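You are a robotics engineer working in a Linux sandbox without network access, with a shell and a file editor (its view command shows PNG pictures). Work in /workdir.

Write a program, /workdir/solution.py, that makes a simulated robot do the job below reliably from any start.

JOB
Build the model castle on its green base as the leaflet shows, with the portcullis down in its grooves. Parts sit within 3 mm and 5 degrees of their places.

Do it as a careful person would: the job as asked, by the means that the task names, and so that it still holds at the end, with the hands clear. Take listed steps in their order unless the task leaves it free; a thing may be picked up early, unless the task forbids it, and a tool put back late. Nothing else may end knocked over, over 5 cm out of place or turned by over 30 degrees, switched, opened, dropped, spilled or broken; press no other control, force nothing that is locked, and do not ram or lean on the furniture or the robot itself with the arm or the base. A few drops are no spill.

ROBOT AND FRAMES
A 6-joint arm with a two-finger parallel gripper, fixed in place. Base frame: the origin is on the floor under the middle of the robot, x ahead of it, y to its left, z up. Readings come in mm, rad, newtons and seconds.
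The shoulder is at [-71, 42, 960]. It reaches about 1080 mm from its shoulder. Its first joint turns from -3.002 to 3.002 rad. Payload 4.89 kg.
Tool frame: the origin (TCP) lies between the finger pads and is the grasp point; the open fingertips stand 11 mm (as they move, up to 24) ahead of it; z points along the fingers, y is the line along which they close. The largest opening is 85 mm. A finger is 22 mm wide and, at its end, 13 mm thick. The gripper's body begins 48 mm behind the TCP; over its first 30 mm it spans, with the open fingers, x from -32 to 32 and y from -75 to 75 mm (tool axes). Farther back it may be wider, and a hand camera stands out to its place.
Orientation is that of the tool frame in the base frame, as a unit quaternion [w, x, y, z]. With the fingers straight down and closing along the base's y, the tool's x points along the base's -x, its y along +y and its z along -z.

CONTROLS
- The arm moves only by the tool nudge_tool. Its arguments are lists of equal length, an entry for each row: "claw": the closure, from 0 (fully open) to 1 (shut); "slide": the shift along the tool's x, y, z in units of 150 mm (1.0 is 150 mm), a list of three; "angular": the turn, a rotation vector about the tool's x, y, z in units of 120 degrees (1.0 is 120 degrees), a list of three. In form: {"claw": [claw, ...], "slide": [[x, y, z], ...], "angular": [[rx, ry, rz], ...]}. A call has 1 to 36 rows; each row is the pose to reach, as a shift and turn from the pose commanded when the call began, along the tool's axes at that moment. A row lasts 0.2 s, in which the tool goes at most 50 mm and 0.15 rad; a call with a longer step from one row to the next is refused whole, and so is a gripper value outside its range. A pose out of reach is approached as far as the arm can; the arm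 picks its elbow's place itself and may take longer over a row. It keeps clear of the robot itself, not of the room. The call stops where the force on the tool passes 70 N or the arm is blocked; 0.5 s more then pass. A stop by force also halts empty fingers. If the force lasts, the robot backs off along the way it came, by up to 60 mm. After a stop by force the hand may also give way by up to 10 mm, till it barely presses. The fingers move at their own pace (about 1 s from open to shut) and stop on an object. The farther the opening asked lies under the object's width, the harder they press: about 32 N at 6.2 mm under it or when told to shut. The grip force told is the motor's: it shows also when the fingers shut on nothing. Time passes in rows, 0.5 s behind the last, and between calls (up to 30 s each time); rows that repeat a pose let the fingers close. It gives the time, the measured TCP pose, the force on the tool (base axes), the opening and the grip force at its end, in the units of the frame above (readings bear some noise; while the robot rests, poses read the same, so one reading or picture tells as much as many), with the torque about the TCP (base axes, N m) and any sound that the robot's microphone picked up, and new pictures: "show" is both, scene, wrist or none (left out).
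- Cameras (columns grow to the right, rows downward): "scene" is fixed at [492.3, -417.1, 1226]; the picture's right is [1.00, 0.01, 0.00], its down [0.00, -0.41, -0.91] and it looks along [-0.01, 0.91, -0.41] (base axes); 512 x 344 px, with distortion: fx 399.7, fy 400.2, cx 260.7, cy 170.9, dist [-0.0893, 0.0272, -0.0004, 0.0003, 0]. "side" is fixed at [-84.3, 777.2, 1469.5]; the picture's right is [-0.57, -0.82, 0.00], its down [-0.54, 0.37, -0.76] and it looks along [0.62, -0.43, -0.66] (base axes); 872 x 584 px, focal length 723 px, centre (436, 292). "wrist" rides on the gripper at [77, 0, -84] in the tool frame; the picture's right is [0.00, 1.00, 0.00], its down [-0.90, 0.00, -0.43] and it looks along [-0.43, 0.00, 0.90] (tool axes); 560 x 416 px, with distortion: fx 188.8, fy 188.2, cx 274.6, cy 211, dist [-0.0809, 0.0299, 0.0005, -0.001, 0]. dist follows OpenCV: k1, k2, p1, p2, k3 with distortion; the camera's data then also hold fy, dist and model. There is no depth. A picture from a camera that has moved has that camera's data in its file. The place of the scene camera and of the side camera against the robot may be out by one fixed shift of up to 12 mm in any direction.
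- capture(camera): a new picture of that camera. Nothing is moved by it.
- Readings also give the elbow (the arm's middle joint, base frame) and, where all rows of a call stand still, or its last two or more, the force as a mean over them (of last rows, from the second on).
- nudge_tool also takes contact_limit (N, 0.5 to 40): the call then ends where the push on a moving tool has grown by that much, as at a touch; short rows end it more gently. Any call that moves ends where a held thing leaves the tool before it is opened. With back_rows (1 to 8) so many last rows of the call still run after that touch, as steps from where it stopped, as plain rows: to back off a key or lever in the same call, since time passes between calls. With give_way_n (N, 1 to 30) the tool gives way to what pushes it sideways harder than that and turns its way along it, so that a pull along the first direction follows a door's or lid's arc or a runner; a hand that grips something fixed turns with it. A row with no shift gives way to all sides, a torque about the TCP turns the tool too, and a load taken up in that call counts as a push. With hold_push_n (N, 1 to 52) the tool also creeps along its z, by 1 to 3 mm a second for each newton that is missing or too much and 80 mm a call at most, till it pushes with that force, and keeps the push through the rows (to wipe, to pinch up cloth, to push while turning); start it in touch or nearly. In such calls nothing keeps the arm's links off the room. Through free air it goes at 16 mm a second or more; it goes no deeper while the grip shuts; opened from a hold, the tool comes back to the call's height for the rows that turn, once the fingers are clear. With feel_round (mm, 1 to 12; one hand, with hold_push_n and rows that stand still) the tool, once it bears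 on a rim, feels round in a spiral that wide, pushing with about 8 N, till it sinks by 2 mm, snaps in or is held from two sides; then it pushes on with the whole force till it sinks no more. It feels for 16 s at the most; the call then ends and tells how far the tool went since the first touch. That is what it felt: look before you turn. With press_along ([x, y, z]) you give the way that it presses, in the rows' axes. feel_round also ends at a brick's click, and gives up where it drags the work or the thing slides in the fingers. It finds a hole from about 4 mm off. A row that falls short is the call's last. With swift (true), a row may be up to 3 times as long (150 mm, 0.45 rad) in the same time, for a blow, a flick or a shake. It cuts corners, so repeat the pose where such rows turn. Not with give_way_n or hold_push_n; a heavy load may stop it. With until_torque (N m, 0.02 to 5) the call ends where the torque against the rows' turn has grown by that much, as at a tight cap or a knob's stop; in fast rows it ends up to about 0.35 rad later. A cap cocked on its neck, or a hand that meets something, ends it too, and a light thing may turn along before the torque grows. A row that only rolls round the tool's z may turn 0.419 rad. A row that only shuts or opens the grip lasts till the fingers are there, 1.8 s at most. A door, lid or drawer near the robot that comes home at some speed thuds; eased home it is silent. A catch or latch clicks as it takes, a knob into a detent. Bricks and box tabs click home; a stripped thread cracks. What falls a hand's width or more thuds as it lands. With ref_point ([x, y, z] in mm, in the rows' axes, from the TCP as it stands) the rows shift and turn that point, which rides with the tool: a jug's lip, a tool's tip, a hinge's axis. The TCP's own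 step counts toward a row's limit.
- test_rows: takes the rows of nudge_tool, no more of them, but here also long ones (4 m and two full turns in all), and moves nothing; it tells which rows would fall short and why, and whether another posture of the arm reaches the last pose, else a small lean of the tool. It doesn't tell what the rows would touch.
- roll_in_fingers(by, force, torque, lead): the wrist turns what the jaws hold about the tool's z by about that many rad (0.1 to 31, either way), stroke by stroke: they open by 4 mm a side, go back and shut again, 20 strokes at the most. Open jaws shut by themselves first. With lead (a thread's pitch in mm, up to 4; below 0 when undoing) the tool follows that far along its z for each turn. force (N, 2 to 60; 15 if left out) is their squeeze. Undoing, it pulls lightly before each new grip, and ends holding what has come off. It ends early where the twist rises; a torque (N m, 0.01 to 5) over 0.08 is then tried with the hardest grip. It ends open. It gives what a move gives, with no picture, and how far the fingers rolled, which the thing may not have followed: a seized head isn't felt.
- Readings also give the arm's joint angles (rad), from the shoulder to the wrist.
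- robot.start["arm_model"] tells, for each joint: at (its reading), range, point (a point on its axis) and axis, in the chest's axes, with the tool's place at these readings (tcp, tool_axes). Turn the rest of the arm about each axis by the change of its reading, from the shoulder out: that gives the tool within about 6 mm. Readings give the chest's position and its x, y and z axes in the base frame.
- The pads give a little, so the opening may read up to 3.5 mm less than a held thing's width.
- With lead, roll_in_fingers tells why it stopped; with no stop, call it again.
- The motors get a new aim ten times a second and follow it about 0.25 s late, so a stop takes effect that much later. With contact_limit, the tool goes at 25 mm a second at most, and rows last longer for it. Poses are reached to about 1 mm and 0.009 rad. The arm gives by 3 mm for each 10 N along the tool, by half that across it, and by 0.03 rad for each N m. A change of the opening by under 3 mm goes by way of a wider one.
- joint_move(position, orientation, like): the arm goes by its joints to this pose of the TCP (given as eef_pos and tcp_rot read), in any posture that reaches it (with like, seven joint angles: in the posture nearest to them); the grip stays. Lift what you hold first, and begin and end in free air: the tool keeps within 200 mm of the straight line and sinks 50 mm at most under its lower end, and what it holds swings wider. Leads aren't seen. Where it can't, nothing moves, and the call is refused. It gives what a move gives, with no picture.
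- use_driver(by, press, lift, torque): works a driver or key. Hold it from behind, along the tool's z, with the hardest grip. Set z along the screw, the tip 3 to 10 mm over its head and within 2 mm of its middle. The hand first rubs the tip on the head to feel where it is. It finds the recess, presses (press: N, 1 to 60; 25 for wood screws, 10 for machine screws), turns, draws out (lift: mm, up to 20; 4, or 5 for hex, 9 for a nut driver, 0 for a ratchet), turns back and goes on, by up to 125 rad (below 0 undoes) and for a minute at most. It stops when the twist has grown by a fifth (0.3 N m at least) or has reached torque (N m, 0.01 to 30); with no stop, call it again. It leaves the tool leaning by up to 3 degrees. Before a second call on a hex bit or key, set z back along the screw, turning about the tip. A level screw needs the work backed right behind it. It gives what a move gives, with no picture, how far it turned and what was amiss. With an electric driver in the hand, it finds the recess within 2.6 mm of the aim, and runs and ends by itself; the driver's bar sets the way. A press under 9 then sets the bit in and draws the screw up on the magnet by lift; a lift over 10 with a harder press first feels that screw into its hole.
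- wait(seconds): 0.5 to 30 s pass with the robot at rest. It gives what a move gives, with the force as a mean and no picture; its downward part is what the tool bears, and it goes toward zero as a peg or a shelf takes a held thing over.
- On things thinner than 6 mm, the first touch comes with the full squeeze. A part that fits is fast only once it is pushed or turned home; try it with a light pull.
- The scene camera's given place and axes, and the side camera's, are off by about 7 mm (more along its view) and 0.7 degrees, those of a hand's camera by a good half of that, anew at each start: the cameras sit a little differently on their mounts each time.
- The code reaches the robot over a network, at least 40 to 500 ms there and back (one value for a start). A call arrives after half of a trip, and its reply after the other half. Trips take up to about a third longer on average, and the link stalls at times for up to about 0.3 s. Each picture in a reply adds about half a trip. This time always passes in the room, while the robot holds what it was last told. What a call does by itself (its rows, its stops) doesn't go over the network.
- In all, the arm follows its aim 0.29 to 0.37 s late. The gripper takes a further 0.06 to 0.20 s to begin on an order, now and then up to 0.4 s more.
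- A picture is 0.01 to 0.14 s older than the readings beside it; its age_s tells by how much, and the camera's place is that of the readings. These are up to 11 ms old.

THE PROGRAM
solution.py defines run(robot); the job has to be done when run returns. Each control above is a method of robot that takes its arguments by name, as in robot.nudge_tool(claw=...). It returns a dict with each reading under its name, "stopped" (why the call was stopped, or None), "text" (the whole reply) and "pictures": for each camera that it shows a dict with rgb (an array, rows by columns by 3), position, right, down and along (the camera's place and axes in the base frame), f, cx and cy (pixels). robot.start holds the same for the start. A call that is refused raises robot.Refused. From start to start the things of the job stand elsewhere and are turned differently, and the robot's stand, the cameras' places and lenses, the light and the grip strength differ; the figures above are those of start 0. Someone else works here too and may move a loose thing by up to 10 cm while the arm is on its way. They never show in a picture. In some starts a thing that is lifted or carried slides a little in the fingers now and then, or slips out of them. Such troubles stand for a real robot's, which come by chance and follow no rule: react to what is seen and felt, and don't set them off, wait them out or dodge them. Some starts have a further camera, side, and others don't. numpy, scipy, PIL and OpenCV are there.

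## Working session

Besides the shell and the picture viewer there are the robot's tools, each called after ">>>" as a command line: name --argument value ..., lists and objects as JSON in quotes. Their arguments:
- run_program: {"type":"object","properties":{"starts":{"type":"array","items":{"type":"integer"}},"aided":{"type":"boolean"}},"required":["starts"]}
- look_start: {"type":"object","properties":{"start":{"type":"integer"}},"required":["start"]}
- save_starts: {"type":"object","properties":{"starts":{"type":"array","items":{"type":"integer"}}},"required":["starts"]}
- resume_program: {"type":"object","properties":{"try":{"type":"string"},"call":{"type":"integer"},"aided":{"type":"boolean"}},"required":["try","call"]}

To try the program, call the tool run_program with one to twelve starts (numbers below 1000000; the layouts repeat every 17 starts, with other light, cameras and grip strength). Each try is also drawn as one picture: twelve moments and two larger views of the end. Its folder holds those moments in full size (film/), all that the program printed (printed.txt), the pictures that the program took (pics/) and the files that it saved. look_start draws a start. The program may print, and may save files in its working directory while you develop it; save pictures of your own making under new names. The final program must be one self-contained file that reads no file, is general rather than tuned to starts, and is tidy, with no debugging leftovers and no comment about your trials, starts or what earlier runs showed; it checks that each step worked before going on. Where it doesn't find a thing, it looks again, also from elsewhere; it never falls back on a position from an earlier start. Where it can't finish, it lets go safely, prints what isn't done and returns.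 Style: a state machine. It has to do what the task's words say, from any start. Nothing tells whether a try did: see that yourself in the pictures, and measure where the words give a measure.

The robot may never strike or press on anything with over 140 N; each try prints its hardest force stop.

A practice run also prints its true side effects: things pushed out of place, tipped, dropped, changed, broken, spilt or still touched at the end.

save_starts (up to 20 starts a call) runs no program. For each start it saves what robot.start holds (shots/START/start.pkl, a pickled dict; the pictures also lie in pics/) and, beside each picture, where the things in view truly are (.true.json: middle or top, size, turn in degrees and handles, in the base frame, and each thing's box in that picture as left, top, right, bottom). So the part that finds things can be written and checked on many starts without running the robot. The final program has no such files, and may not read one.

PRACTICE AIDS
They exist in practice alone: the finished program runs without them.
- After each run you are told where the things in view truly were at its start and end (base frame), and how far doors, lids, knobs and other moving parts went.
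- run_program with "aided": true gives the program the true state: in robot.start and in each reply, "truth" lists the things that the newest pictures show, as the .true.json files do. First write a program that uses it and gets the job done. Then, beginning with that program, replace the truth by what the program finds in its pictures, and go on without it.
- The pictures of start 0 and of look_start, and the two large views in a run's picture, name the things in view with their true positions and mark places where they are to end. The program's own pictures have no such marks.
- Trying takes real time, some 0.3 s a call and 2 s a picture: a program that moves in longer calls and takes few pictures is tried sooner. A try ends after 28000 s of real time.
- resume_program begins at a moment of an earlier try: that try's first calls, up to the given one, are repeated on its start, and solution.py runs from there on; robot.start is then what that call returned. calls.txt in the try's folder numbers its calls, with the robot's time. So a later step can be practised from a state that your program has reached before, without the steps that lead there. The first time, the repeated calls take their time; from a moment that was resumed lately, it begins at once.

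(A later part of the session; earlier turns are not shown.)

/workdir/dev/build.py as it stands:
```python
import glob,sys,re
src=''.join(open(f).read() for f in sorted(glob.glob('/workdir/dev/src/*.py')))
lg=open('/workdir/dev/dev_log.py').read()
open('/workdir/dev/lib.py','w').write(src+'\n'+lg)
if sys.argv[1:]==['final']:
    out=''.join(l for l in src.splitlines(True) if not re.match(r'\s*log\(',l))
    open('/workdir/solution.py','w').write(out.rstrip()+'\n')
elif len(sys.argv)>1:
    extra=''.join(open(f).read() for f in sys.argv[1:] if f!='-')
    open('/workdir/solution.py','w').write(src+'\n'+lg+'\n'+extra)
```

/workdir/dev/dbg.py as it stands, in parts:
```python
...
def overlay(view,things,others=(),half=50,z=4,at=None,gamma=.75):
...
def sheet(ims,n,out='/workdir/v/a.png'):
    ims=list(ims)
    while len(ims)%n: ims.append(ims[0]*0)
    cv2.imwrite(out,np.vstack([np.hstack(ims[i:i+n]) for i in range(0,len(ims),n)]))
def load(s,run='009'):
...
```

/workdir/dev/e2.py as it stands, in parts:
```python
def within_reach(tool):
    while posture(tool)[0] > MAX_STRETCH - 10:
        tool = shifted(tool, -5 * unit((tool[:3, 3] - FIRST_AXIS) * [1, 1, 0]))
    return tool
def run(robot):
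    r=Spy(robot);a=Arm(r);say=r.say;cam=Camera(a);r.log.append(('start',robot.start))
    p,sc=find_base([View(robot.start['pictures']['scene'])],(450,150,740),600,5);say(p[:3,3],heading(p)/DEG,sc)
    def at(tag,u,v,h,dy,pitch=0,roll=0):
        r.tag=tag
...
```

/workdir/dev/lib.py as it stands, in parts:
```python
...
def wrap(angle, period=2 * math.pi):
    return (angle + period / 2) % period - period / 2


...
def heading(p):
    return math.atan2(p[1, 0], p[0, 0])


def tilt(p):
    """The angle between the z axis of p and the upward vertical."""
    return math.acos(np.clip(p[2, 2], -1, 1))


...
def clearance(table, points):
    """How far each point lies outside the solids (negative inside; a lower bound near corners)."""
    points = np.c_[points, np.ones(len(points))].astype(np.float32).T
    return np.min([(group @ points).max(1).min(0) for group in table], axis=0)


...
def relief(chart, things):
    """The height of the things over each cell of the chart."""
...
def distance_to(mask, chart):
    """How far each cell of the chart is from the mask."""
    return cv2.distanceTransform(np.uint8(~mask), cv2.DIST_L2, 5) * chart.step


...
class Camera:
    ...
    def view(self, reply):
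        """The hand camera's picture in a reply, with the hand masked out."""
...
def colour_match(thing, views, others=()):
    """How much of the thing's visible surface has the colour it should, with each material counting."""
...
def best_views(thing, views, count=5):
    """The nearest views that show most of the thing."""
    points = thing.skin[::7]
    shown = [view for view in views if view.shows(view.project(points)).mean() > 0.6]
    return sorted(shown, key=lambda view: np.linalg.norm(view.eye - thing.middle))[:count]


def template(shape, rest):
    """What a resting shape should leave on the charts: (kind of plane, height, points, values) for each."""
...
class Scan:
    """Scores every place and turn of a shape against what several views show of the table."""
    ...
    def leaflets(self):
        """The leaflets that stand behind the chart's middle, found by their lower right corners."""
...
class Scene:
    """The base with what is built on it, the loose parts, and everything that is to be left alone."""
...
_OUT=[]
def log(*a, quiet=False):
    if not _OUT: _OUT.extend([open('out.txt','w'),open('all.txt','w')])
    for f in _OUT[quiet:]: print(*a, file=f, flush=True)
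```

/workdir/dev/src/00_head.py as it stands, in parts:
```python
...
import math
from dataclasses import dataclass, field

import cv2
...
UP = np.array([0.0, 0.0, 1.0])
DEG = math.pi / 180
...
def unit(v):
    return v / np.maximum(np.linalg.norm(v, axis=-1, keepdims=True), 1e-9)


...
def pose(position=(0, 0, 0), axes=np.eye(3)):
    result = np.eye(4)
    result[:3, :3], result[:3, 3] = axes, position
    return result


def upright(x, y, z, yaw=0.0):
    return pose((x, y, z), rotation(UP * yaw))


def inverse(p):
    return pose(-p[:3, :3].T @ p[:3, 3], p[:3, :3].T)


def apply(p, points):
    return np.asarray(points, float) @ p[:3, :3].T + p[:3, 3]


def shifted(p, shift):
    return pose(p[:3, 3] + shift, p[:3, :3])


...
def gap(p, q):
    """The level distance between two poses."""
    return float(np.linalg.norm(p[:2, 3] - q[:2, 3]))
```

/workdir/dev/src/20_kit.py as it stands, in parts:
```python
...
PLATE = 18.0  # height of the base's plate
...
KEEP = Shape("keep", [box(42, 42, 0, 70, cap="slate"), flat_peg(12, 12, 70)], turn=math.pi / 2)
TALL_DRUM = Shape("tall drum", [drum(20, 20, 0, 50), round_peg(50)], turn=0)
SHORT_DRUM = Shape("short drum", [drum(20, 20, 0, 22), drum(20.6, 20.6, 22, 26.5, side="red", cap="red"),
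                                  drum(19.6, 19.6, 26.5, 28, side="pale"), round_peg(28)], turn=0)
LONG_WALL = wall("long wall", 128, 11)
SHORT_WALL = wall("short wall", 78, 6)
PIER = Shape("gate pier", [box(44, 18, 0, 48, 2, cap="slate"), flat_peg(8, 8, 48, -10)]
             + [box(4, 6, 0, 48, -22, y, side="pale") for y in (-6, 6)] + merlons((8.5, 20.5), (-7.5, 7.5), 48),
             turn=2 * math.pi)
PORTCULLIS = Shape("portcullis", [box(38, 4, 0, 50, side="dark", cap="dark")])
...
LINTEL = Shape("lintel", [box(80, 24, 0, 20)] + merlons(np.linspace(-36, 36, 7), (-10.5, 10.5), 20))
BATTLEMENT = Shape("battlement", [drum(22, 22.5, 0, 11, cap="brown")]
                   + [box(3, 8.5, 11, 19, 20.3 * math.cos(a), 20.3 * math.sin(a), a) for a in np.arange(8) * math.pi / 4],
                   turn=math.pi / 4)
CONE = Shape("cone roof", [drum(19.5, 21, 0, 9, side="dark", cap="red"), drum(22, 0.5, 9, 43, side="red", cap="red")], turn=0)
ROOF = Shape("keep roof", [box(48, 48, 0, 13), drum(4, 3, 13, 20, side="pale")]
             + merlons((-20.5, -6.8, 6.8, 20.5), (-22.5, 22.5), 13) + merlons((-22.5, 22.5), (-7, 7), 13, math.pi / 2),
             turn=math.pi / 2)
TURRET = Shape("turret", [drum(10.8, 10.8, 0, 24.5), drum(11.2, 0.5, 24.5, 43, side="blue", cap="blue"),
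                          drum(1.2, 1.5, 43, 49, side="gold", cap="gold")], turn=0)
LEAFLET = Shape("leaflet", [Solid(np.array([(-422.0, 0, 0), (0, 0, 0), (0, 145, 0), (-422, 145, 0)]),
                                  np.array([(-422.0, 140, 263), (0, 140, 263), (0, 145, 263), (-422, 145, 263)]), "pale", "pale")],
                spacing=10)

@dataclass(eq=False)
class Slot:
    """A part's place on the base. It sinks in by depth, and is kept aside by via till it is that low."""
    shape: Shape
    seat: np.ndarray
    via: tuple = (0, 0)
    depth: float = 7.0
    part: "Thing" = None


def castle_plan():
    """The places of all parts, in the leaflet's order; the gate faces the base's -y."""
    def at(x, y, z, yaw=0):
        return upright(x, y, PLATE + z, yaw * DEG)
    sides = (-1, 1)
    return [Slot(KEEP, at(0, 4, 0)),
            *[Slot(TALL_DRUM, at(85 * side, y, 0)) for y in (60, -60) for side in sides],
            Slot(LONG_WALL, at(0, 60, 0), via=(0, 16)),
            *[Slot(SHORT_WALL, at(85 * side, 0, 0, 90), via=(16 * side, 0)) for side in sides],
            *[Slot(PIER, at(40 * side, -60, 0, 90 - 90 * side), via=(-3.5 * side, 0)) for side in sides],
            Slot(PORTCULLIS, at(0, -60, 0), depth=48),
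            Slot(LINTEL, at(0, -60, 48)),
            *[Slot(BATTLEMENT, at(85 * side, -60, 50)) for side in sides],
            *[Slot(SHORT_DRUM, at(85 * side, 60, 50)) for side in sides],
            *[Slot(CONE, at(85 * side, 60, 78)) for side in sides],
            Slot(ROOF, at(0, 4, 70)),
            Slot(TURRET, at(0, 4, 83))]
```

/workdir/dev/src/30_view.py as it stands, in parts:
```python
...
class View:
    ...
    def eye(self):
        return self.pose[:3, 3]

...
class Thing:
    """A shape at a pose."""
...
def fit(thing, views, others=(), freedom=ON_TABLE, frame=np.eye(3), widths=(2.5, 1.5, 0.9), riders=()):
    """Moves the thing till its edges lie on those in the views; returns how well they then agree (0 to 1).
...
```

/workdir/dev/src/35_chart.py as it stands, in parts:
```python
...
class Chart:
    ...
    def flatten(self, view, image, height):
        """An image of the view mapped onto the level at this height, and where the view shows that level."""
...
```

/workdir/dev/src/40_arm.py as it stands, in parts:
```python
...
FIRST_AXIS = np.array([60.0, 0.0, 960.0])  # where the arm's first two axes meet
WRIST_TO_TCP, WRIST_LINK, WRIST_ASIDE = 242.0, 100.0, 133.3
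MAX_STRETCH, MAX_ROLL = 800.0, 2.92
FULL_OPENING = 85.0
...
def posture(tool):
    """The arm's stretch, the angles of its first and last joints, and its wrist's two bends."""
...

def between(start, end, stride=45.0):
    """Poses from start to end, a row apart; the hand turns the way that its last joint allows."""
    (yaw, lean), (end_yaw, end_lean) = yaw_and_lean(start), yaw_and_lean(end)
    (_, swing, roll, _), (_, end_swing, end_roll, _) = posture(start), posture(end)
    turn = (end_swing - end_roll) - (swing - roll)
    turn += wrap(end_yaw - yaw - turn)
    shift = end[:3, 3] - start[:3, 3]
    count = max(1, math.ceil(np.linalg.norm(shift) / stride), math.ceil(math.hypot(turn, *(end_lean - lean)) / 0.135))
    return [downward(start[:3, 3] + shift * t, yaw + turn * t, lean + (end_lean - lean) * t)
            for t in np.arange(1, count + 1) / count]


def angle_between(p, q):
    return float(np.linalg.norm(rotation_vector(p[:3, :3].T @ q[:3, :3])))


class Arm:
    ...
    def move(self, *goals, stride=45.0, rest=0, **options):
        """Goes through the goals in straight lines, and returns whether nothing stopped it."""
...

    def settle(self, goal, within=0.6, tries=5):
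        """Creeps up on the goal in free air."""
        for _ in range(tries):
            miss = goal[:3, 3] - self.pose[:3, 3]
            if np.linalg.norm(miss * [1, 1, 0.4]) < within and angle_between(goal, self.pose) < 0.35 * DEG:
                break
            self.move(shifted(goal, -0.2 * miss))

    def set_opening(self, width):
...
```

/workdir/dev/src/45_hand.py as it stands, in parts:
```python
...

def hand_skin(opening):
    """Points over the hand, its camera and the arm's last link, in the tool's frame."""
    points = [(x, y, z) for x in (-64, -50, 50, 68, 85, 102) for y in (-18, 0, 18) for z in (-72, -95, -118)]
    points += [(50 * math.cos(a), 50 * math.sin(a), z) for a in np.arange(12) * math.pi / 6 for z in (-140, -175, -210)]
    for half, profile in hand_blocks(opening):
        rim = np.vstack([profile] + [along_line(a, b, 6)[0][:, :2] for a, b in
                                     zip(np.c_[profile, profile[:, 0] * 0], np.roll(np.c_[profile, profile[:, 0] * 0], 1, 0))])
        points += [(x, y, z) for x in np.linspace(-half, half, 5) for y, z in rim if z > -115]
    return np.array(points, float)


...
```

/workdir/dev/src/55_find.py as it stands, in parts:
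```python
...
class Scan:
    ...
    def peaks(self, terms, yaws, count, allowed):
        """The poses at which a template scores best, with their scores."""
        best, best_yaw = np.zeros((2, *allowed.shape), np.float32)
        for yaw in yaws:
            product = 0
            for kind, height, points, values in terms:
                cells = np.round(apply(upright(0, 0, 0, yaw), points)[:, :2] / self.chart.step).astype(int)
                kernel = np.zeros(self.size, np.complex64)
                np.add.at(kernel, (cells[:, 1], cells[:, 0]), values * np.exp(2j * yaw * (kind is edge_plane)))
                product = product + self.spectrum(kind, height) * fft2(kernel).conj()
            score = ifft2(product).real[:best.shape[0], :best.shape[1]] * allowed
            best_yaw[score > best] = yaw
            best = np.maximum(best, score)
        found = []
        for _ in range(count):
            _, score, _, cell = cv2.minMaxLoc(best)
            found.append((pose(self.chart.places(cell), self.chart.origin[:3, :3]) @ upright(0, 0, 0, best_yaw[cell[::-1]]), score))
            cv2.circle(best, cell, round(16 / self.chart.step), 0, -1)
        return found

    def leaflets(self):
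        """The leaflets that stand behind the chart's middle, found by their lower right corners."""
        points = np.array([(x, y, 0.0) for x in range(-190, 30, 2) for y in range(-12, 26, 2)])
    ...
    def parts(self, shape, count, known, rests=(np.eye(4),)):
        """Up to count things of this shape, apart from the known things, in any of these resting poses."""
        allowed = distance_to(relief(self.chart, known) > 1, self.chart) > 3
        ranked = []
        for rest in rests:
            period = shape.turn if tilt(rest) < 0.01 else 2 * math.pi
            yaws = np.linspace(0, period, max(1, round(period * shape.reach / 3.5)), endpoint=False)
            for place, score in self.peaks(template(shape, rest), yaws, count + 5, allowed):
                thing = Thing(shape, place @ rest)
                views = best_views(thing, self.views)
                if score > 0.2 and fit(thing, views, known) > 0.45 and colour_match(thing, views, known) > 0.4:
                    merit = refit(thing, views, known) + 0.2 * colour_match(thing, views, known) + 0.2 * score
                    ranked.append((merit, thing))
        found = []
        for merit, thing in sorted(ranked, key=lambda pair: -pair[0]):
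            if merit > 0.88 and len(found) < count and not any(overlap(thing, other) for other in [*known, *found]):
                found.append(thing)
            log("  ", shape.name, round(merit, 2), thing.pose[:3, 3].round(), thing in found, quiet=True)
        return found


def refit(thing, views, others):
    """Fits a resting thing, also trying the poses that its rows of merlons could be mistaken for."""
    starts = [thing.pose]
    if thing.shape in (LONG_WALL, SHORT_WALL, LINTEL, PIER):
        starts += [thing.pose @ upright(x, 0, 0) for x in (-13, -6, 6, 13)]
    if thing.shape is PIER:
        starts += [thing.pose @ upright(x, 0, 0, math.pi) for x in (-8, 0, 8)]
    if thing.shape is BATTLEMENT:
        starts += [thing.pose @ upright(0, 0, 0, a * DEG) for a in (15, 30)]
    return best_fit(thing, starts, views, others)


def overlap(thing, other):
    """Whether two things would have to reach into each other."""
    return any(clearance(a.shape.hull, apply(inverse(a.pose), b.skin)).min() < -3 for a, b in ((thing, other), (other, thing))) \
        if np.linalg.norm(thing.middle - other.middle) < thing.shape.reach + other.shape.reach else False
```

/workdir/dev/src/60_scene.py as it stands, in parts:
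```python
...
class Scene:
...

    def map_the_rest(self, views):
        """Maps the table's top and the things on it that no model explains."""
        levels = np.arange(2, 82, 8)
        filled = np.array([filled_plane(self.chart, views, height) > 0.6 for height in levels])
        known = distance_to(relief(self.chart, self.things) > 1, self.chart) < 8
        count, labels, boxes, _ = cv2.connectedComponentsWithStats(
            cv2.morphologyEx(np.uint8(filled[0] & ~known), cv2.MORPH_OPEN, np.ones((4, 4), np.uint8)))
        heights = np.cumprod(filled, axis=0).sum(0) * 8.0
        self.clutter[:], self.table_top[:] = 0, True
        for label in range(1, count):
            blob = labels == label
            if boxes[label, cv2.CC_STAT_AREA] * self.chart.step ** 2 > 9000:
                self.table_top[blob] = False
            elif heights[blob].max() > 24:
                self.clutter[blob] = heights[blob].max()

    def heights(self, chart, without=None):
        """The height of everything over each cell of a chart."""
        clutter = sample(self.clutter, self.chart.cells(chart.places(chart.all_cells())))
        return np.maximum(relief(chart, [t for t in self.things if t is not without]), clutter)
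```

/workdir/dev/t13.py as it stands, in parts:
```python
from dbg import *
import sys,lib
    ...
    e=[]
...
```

```bash
cd /workdir/dev; python3 - <<'E'
import re
def sub(f,a,b):
    s=open(f).read(); assert a in s,(f,a); open(f,'w').write(s.replace(a,b,1))
sub('src/00_head.py','from dataclasses import dataclass, field\n','from collections import Counter\nfrom dataclasses import dataclass\nfrom enum import Enum\n')
s=open('src/20_kit.py').read()
s=s[:s.index('@dataclass(eq=False)\nclass Slot')]+'''@dataclass(eq=False)
class Slot:
    """A part's place on the base, or on the parts of other slots.

    The part sinks in by depth, and is kept aside from its neighbours by via till it is that low.
    """
    shape: Shape
    seat: np.ndarray
    on: tuple = ()
    via: tuple = (0, 0, 0)
    depth: float = 7.0
    part: "Thing" = None


def castle_plan():
    """The places of all parts, in the leaflet's order; the gate faces the base's -y."""
    def at(x, y, z, yaw=0):
        return upright(x, y, PLATE + z, yaw * DEG)

    def atop(shape, slot, height):
        return Slot(shape, shifted(slot.seat, UP * height), on=(slot,))
    sides = (-1, 1)
    keep = Slot(KEEP, at(0, 4, 0))
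    rear, front = ([Slot(TALL_DRUM, at(85 * side, y, 0)) for side in sides] for y in (60, -60))
    walls = [Slot(LONG_WALL, at(0, 60, 0), via=(0, 19, 0))]
    walls += [Slot(SHORT_WALL, at(85 * side, 0, 0, 90), via=(19 * side, 0, 0)) for side in sides]
    piers = tuple(Slot(PIER, at(40 * side, -60, 0, 90 - 90 * side), via=(-6 * side, 0, 0)) for side in sides)
    gate = [Slot(PORTCULLIS, at(0, -60, 0), on=piers, depth=48), Slot(LINTEL, at(0, -60, 48), on=piers)]
    battlements = [atop(BATTLEMENT, tower, 50) for tower in front]
    short_drums = [atop(SHORT_DRUM, tower, 50) for tower in rear]
    cones = [atop(CONE, short, 28) for short in short_drums]
    roof = atop(ROOF, keep, 70)
    return [keep, *rear, *front, *walls, *piers, *gate, *battlements, *short_drums, *cones, roof, atop(TURRET, roof, 13)]


'''
open('src/20_kit.py','w').write(s)
sub('src/40_arm.py','''    def settle(self, goal, within=0.6, tries=5):
        """Creeps up on the goal in free air."""
        for _ in range(tries):
            miss = goal[:3, 3] - self.pose[:3, 3]
            if np.linalg.norm(miss * [1, 1, 0.4]) < within and angle_between(goal, self.pose) < 0.35 * DEG:
                break
            self.move(shifted(goal, -0.2 * miss))
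''','''    def miss(self, goal, point=(0, 0, 0)):
        """How far a point that rides with the tool still has to go."""
        return apply(goal, point) - apply(self.pose, point)

    def settle(self, goal, within=0.6, point=(0, 0, 0), tries=6, **options):
        """Creeps up on the goal, and returns whether nothing stopped it."""
        for _ in range(tries):
            miss, askew = self.miss(goal, point), angle_between(goal, self.pose) > 0.5 * DEG
            if np.linalg.norm(miss * [1, 1, 0.5]) < within and not askew:
                break
            if not self.move(shifted(goal, -0.1 * miss) if askew else shifted(self.pose, 0.9 * miss), **options):
                return False
        return True
''')
sub('src/40_arm.py','''def between(start''','''def within_reach(tool):
    """The pose, drawn in toward the robot till the arm reaches it."""
    while posture(tool)[0] > MAX_STRETCH - 5 and gap(tool, pose(FIRST_AXIS)) > 400:
        tool = shifted(tool, -4 * unit((tool[:3, 3] - FIRST_AXIS) * [1, 1, 0]))
    return tool


def between(start''')
sub('src/40_arm.py','800.0, 2.92','805.0, 2.92')
sub('src/45_hand.py','def hand_skin(opening):','@lru_cache\ndef hand_skin(opening):')
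sub('src/00_head.py','from enum import Enum\n','from enum import Enum\nfrom functools import lru_cache\n')
sub('src/55_find.py','''        found = []
        for place, score in self.peaks([(filled_plane, 0, points, values)], np.arange(-14, 15, 1.5) * DEG, 8, allowed):
            board = Thing(LEAFLET, place)
            agreement = fit(board, self.views, widths=(4, 3, 2, 1)) if score > 0.45 else 0
            log("leaflet", apply(inverse(self.chart.origin), board.pose[:3, 3]).round(), round(score, 2), round(agreement, 2))
            if agreement > 0.55 and all(gap(board.pose, other.pose) > 400 for other in found):
                found.append(board)
        return found
''','''        peaks = self.peaks([(filled_plane, 0, points, values)], np.arange(-14, 15, 1.5) * DEG, 8, allowed)
        boards = [Thing(LEAFLET, place) for place, score in peaks if score > 0.45]
        agreement = {board: fit(board, self.views, widths=(4, 3, 2, 1)) for board in boards}
        found = []
        for board in sorted(boards, key=agreement.get, reverse=True):
            log("leaflet", apply(inverse(self.chart.origin), board.pose[:3, 3]).round(), round(agreement[board], 2), quiet=True)
            if agreement[board] > 0.66 and all(gap(board.pose, other.pose) > 400 for other in found):
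                found.append(board)
        return found
''')
sub('src/55_find.py','''    return any(clearance(a.shape.hull, apply(inverse(a.pose), b.skin)).min() < -3 for a, b in ((thing, other), (other, thing))) \\
        if np.linalg.norm(thing.middle - other.middle) < thing.shape.reach + other.shape.reach else False
''','''    if np.linalg.norm(thing.middle - other.middle) > thing.shape.reach + other.shape.reach:
        return False
    return any(clearance(a.shape.hull, apply(inverse(a.pose) @ b.pose, b.shape.skin - 1.5 * b.shape.skin_normal)).min() < -1.4
               for a, b in ((thing, other), (other, thing)))
''')
E
python3 build.py; (python3 t13.py 19 24 29 23 > /tmp/o1.txt &  python3 t13.py 18 31 32 25 > /tmp/o2.txt; wait); cat /tmp/o1.txt /tmp/o2.txt
```

```text
== 19
20 [] [('gate pier', 'gate pier', np.float64(1.9), 0.7)] 61
== 24
19 [('long wall', 1)] [('long castle wall', 'keep roof', np.float64(88.5), 19.4)] 38
== 29
19 [('gate pier', 1)] [('gate pier', 'short wall', np.float64(64.4), -26.7)] 30
== 23
20 [] [] 39
== 18
20 [] [] 61
== 31
19 [('short wall', 1)] [('short castle wall', 'battlement', np.float64(119.6), 9.0)] 41
== 32
19 [('gate pier', 1)] [('gate pier', 'long wall', np.float64(159.1), 18.5)] 28
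== 25
20 [] [] 38
```

```bash
cd /workdir/dev; cat > t14.py <<'E'
from dbg import *
import sys,lib
lib._OUT.extend([sys.stdout,open('/tmp/allx.txt','w')])
ims=[]
for s,name,shape in [(24,'long castle',LONG_WALL),(29,'gate pier',PIER),(31,'short castle',SHORT_WALL),(32,'gate pier',PIER)]:
    L,cam,b,V,C=load(s);S=Scene(b);sc=Scan(S.chart,V);S.fixed+=sc.leaflets()
    allowed=distance_to(relief(S.chart,S.things)>1,S.chart)>3
    yaws=np.linspace(0,shape.turn,round(shape.turn*shape.reach/3.5),endpoint=False)
    P=sc.peaks(template(shape,np.eye(4)),yaws,40,allowed)
    for t in L[0][1]['truth']:
        if name in t['name']:
            th=Thing(shape,upright(*t['centre'][:2],b.pose[2,3],t['yaw']*DEG));vs=best_views(th,V)
            near=[(i,round(p[1],2),round(gap(p[0],th.pose),1),round(wrap(heading(p[0])-heading(th.pose))/DEG)) for i,p in enumerate(P) if gap(p[0],th.pose)<25]
            a=fit(th,vs,S.things);print(s,name,apply(inverse(b.pose),th.pose[:3,3]).round(),len(vs),'fit',round(a,2),'col',round(colour_match(th,vs,S.things),2),near,'top',round(P[0][1],2))
            ims+=[overlay(v,[th],half=50,z=3) for v in vs[:2]]
sheet(ims,6)
E
python3 t14.py
```

```text
24 long castle [ 18. 237.   0.] 5 fit 0.73 col 0.93 [(6, 0.3, 0.0, 180), (27, 0.24, 22.8, 180)] top 0.35
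29 gate pier [-244.  262.    0.] 5 fit 0.78 col 0.92 [(0, 0.49, 0.5, 1), (16, 0.33, 16.0, 178), (21, 0.32, 17.0, 178)] top 0.49
29 gate pier [179. -99.   0.] 5 fit 0.78 col 0.81 [(15, 0.33, 1.6, -1)] top 0.49
31 short castle [-248.    7.    0.] 5 fit 0.78 col 0.92 [(0, 0.45, 1.3, 0), (11, 0.31, 16.7, 0)] top 0.45
31 short castle [282. -57.   0.] 5 fit 0.74 col 0.6 [(18, 0.29, 1.3, 2)] top 0.45
32 gate pier [-195.  -76.    0.] 5 fit 0.83 col 0.82 [(3, 0.4, 0.2, -3)] top 0.44
32 gate pier [264. 323.   0.] 5 fit 0.81 col 0.87 [(13, 0.35, 0.7, -5)] top 0.44
```

View /workdir/v/a.png

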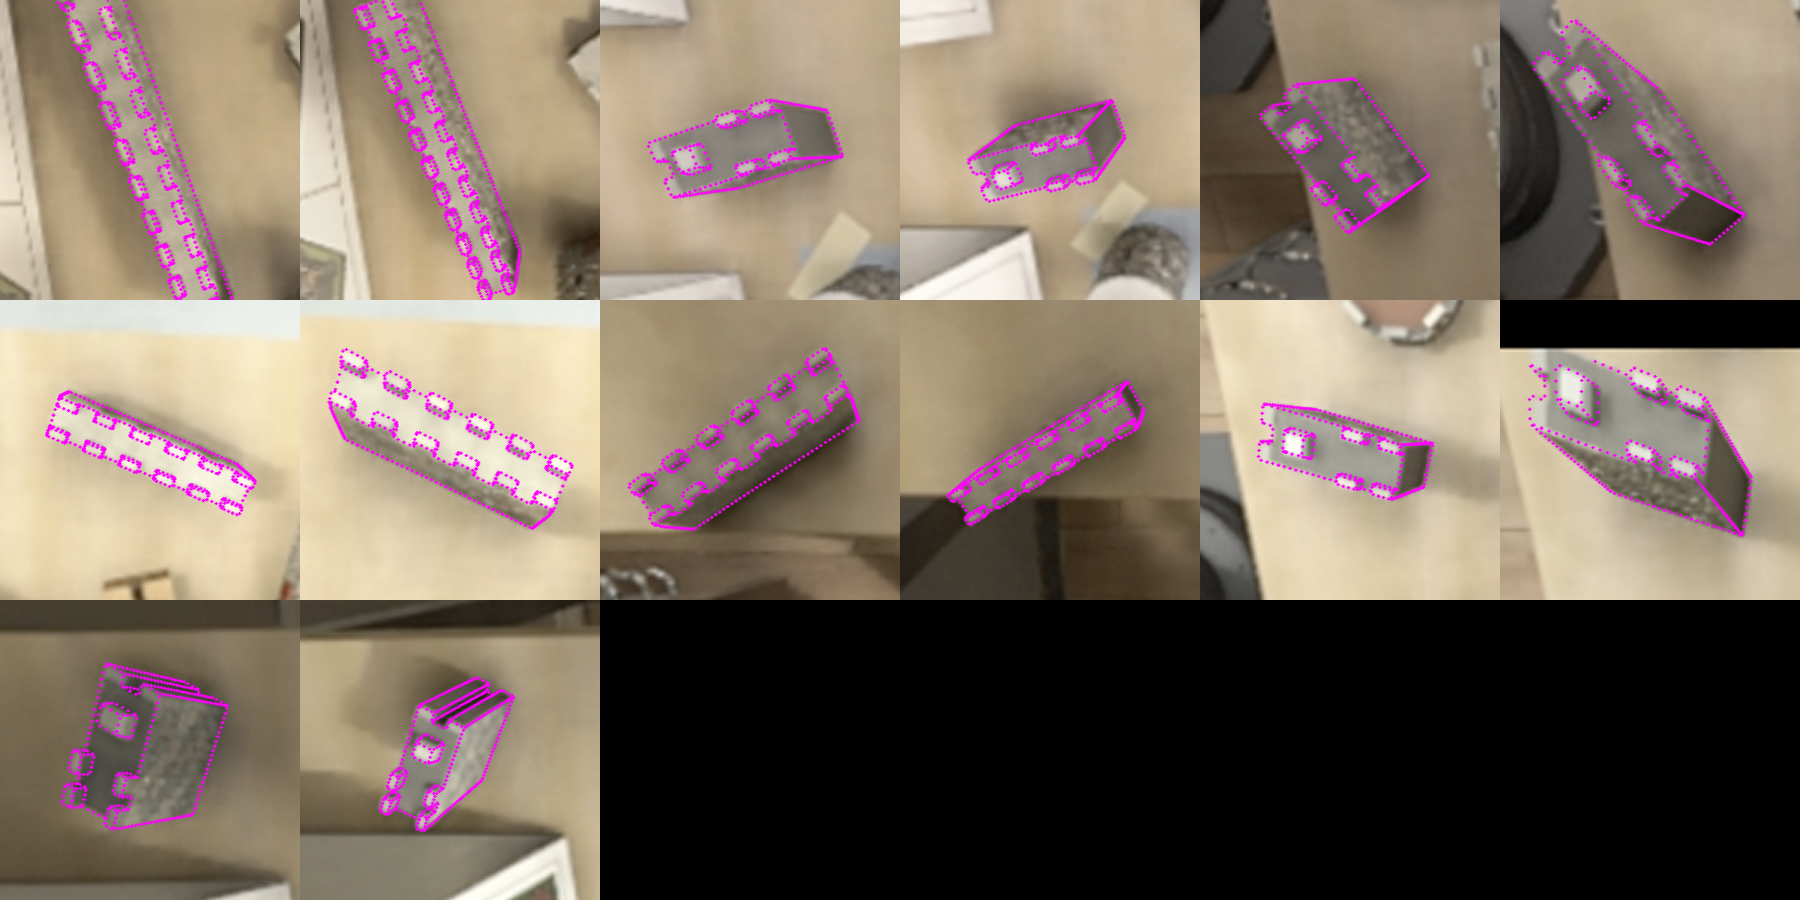

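```bash
cd /workdir/dev; python3 - <<'E'
def sub(f,a,b):
    s=open(f).read(); assert a in s,(f,a); open(f,'w').write(s.replace(a,b,1))
s=open('src/55_find.py').read()
i=s.index('        allowed = distance_to(relief(self.chart, known)');j=s.index('def refit')
s=s[:i]+'''        allowed = distance_to(relief(self.chart, known) > 1, self.chart) > 6
        guesses, merits, found = [], {}, []
        for rest in rests:
            period = shape.turn if tilt(rest) < 0.01 else 2 * math.pi
            yaws = np.linspace(0, period, max(1, round(period * shape.reach / 3.5)), endpoint=False)
            guesses += [(score, Thing(shape, place @ rest)) for place, score in self.peaks(template(shape, rest), yaws, 30, allowed)]
        for rank, (score, thing) in enumerate(sorted(guesses, key=lambda pair: -pair[0])):
            if score < 0.2 or (rank > count + 2 and sum(merits[one] > 0.97 for one in found) == count):
                break
            views = best_views(thing, self.views)
            if fit(thing, views, known) > 0.45 and colour_match(thing, views, known) > 0.4:
                merits[thing] = refit(thing, views, known) + 0.2 * colour_match(thing, views, known) + 0.2 * score
                found = []
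                for one in sorted(merits, key=merits.get, reverse=True):
                    if merits[one] > 0.88 and len(found) < count and not any(overlap(one, other) for other in [*known, *found]):
                        found.append(one)
        log("  ", shape.name, [(round(merits[t], 2), t in found) for t in sorted(merits, key=merits.get, reverse=True)[:count + 2]], quiet=True)
        return found


'''+s[j:]
open('src/55_find.py','w').write(s)
s=open('src/60_scene.py').read()
i=s.index('    def map_the_rest');j=s.index('    def heights')
s=s[:i]+'''    def map_the_rest(self, views):
        """Maps the table's top and the things on it that no model explains."""
        solid = np.cumprod([carved_plane(self.chart, views, height) for height in range(3, 76, 9)], axis=0, dtype=np.uint8)
        known = distance_to(relief(self.chart, self.things) > 1, self.chart) < 9
        count, labels, boxes, _ = cv2.connectedComponentsWithStats(
            cv2.morphologyEx(solid[0] * ~known, cv2.MORPH_OPEN, np.ones((4, 4), np.uint8)))
        heights = cv2.dilate(solid.sum(0, dtype=np.float32) * 9, np.ones((3, 3), np.uint8))
        self.clutter[:], self.table_top[:] = 0, True
        for label in range(1, count):
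            blob = labels == label
            if boxes[label, cv2.CC_STAT_AREA] * self.chart.step ** 2 > 9000:
                self.table_top[blob] = False
            elif heights[blob].max() > 20:
                self.clutter[blob] = heights[blob]

'''+s[j:]
open('src/60_scene.py','w').write(s)
open('src/35_chart.py','a').write('''def carved_plane(chart, views, height):
    """Where the level at this height may be taken up: hardly any view sees bare table through it."""
    return sum(np.multiply(*chart.flatten(view, view.free, height)) for view in views) < 1.3


''')
E
python3 build.py; (python3 t13.py 19 24 29 23 > /tmp/o1.txt &  python3 t13.py 18 31 32 25 > /tmp/o2.txt; wait); cat /tmp/o1.txt /tmp/o2.txt; python3 -c "
from dbg import *
sheet([cv2.imread(f'/tmp/h{s}.png') for s in (18,19,23,24,25,29,31,32)],4)"; grep -v leaflet /tmp/all18.txt | head -28
```

```text
== 19
20 [] [('gate pier', 'gate pier', np.float64(1.9), 0.7)] 54
== 24
20 [] [] 34
== 29
20 [] [] 35
== 23
20 [] [] 31
== 18
20 [] [] 27
== 31
20 [] [('short castle wall', 'short wall', np.float64(1.2), -0.6)] 48
== 32
20 [] [] 30
== 25
20 [] [] 43
   cone roof [(1.29, True), (1.28, True), (0.95, False), (0.88, False)]
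   short drum [(1.21, True), (1.2, True)]
   turret [(1.22, True), (0.82, False)]
   tall drum [(1.22, True), (1.2, True), (1.19, True), (1.18, True), (0.68, False)]
   keep [(1.07, True)]
   portcullis in its holder [(1.12, True), (0.69, False)]
   battlement [(0.98, True), (0.92, True)]
   keep roof [(1.07, True)]
   lintel [(1.05, True), (0.76, False), (0.75, False)]
   long wall [(0.99, True)]
   gate pier [(1.06, True), (1.05, True), (0.76, False), (0.75, False)]
   short wall [(1.03, True), (1.0, False), (0.98, True)]
   cone roof [(1.32, True), (1.31, True), (0.89, False)]
   short drum [(1.19, True), (1.18, True), (0.82, False), (0.77, False)]
   turret [(1.16, True)]
   tall drum [(1.22, True), (1.19, True), (1.18, True), (1.17, True), (0.69, False)]
   keep [(1.14, True)]
   portcullis in its holder [(1.1, True), (0.73, False), (0.71, False)]
   battlement [(0.94, True), (0.92, True)]
   keep roof [(1.06, True)]
   lintel [(1.01, True), (0.82, False), (0.74, False)]
   long wall [(0.99, True), (0.9, False), (0.9, False)]
   gate pier [(1.07, True), (1.06, True), (0.73, False), (0.7, False)]
   short wall [(1.05, True), (1.02, False), (1.01, False), (0.91, True)]
   cone roof [(1.34, True), (1.33, True), (0.96, False), (0.89, False)]
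   short drum [(1.19, True), (1.17, True), (0.76, False)]
   turret [(1.21, True)]
   tall drum [(1.2, True), (1.2, True), (1.2, True), (1.19, True)]
```

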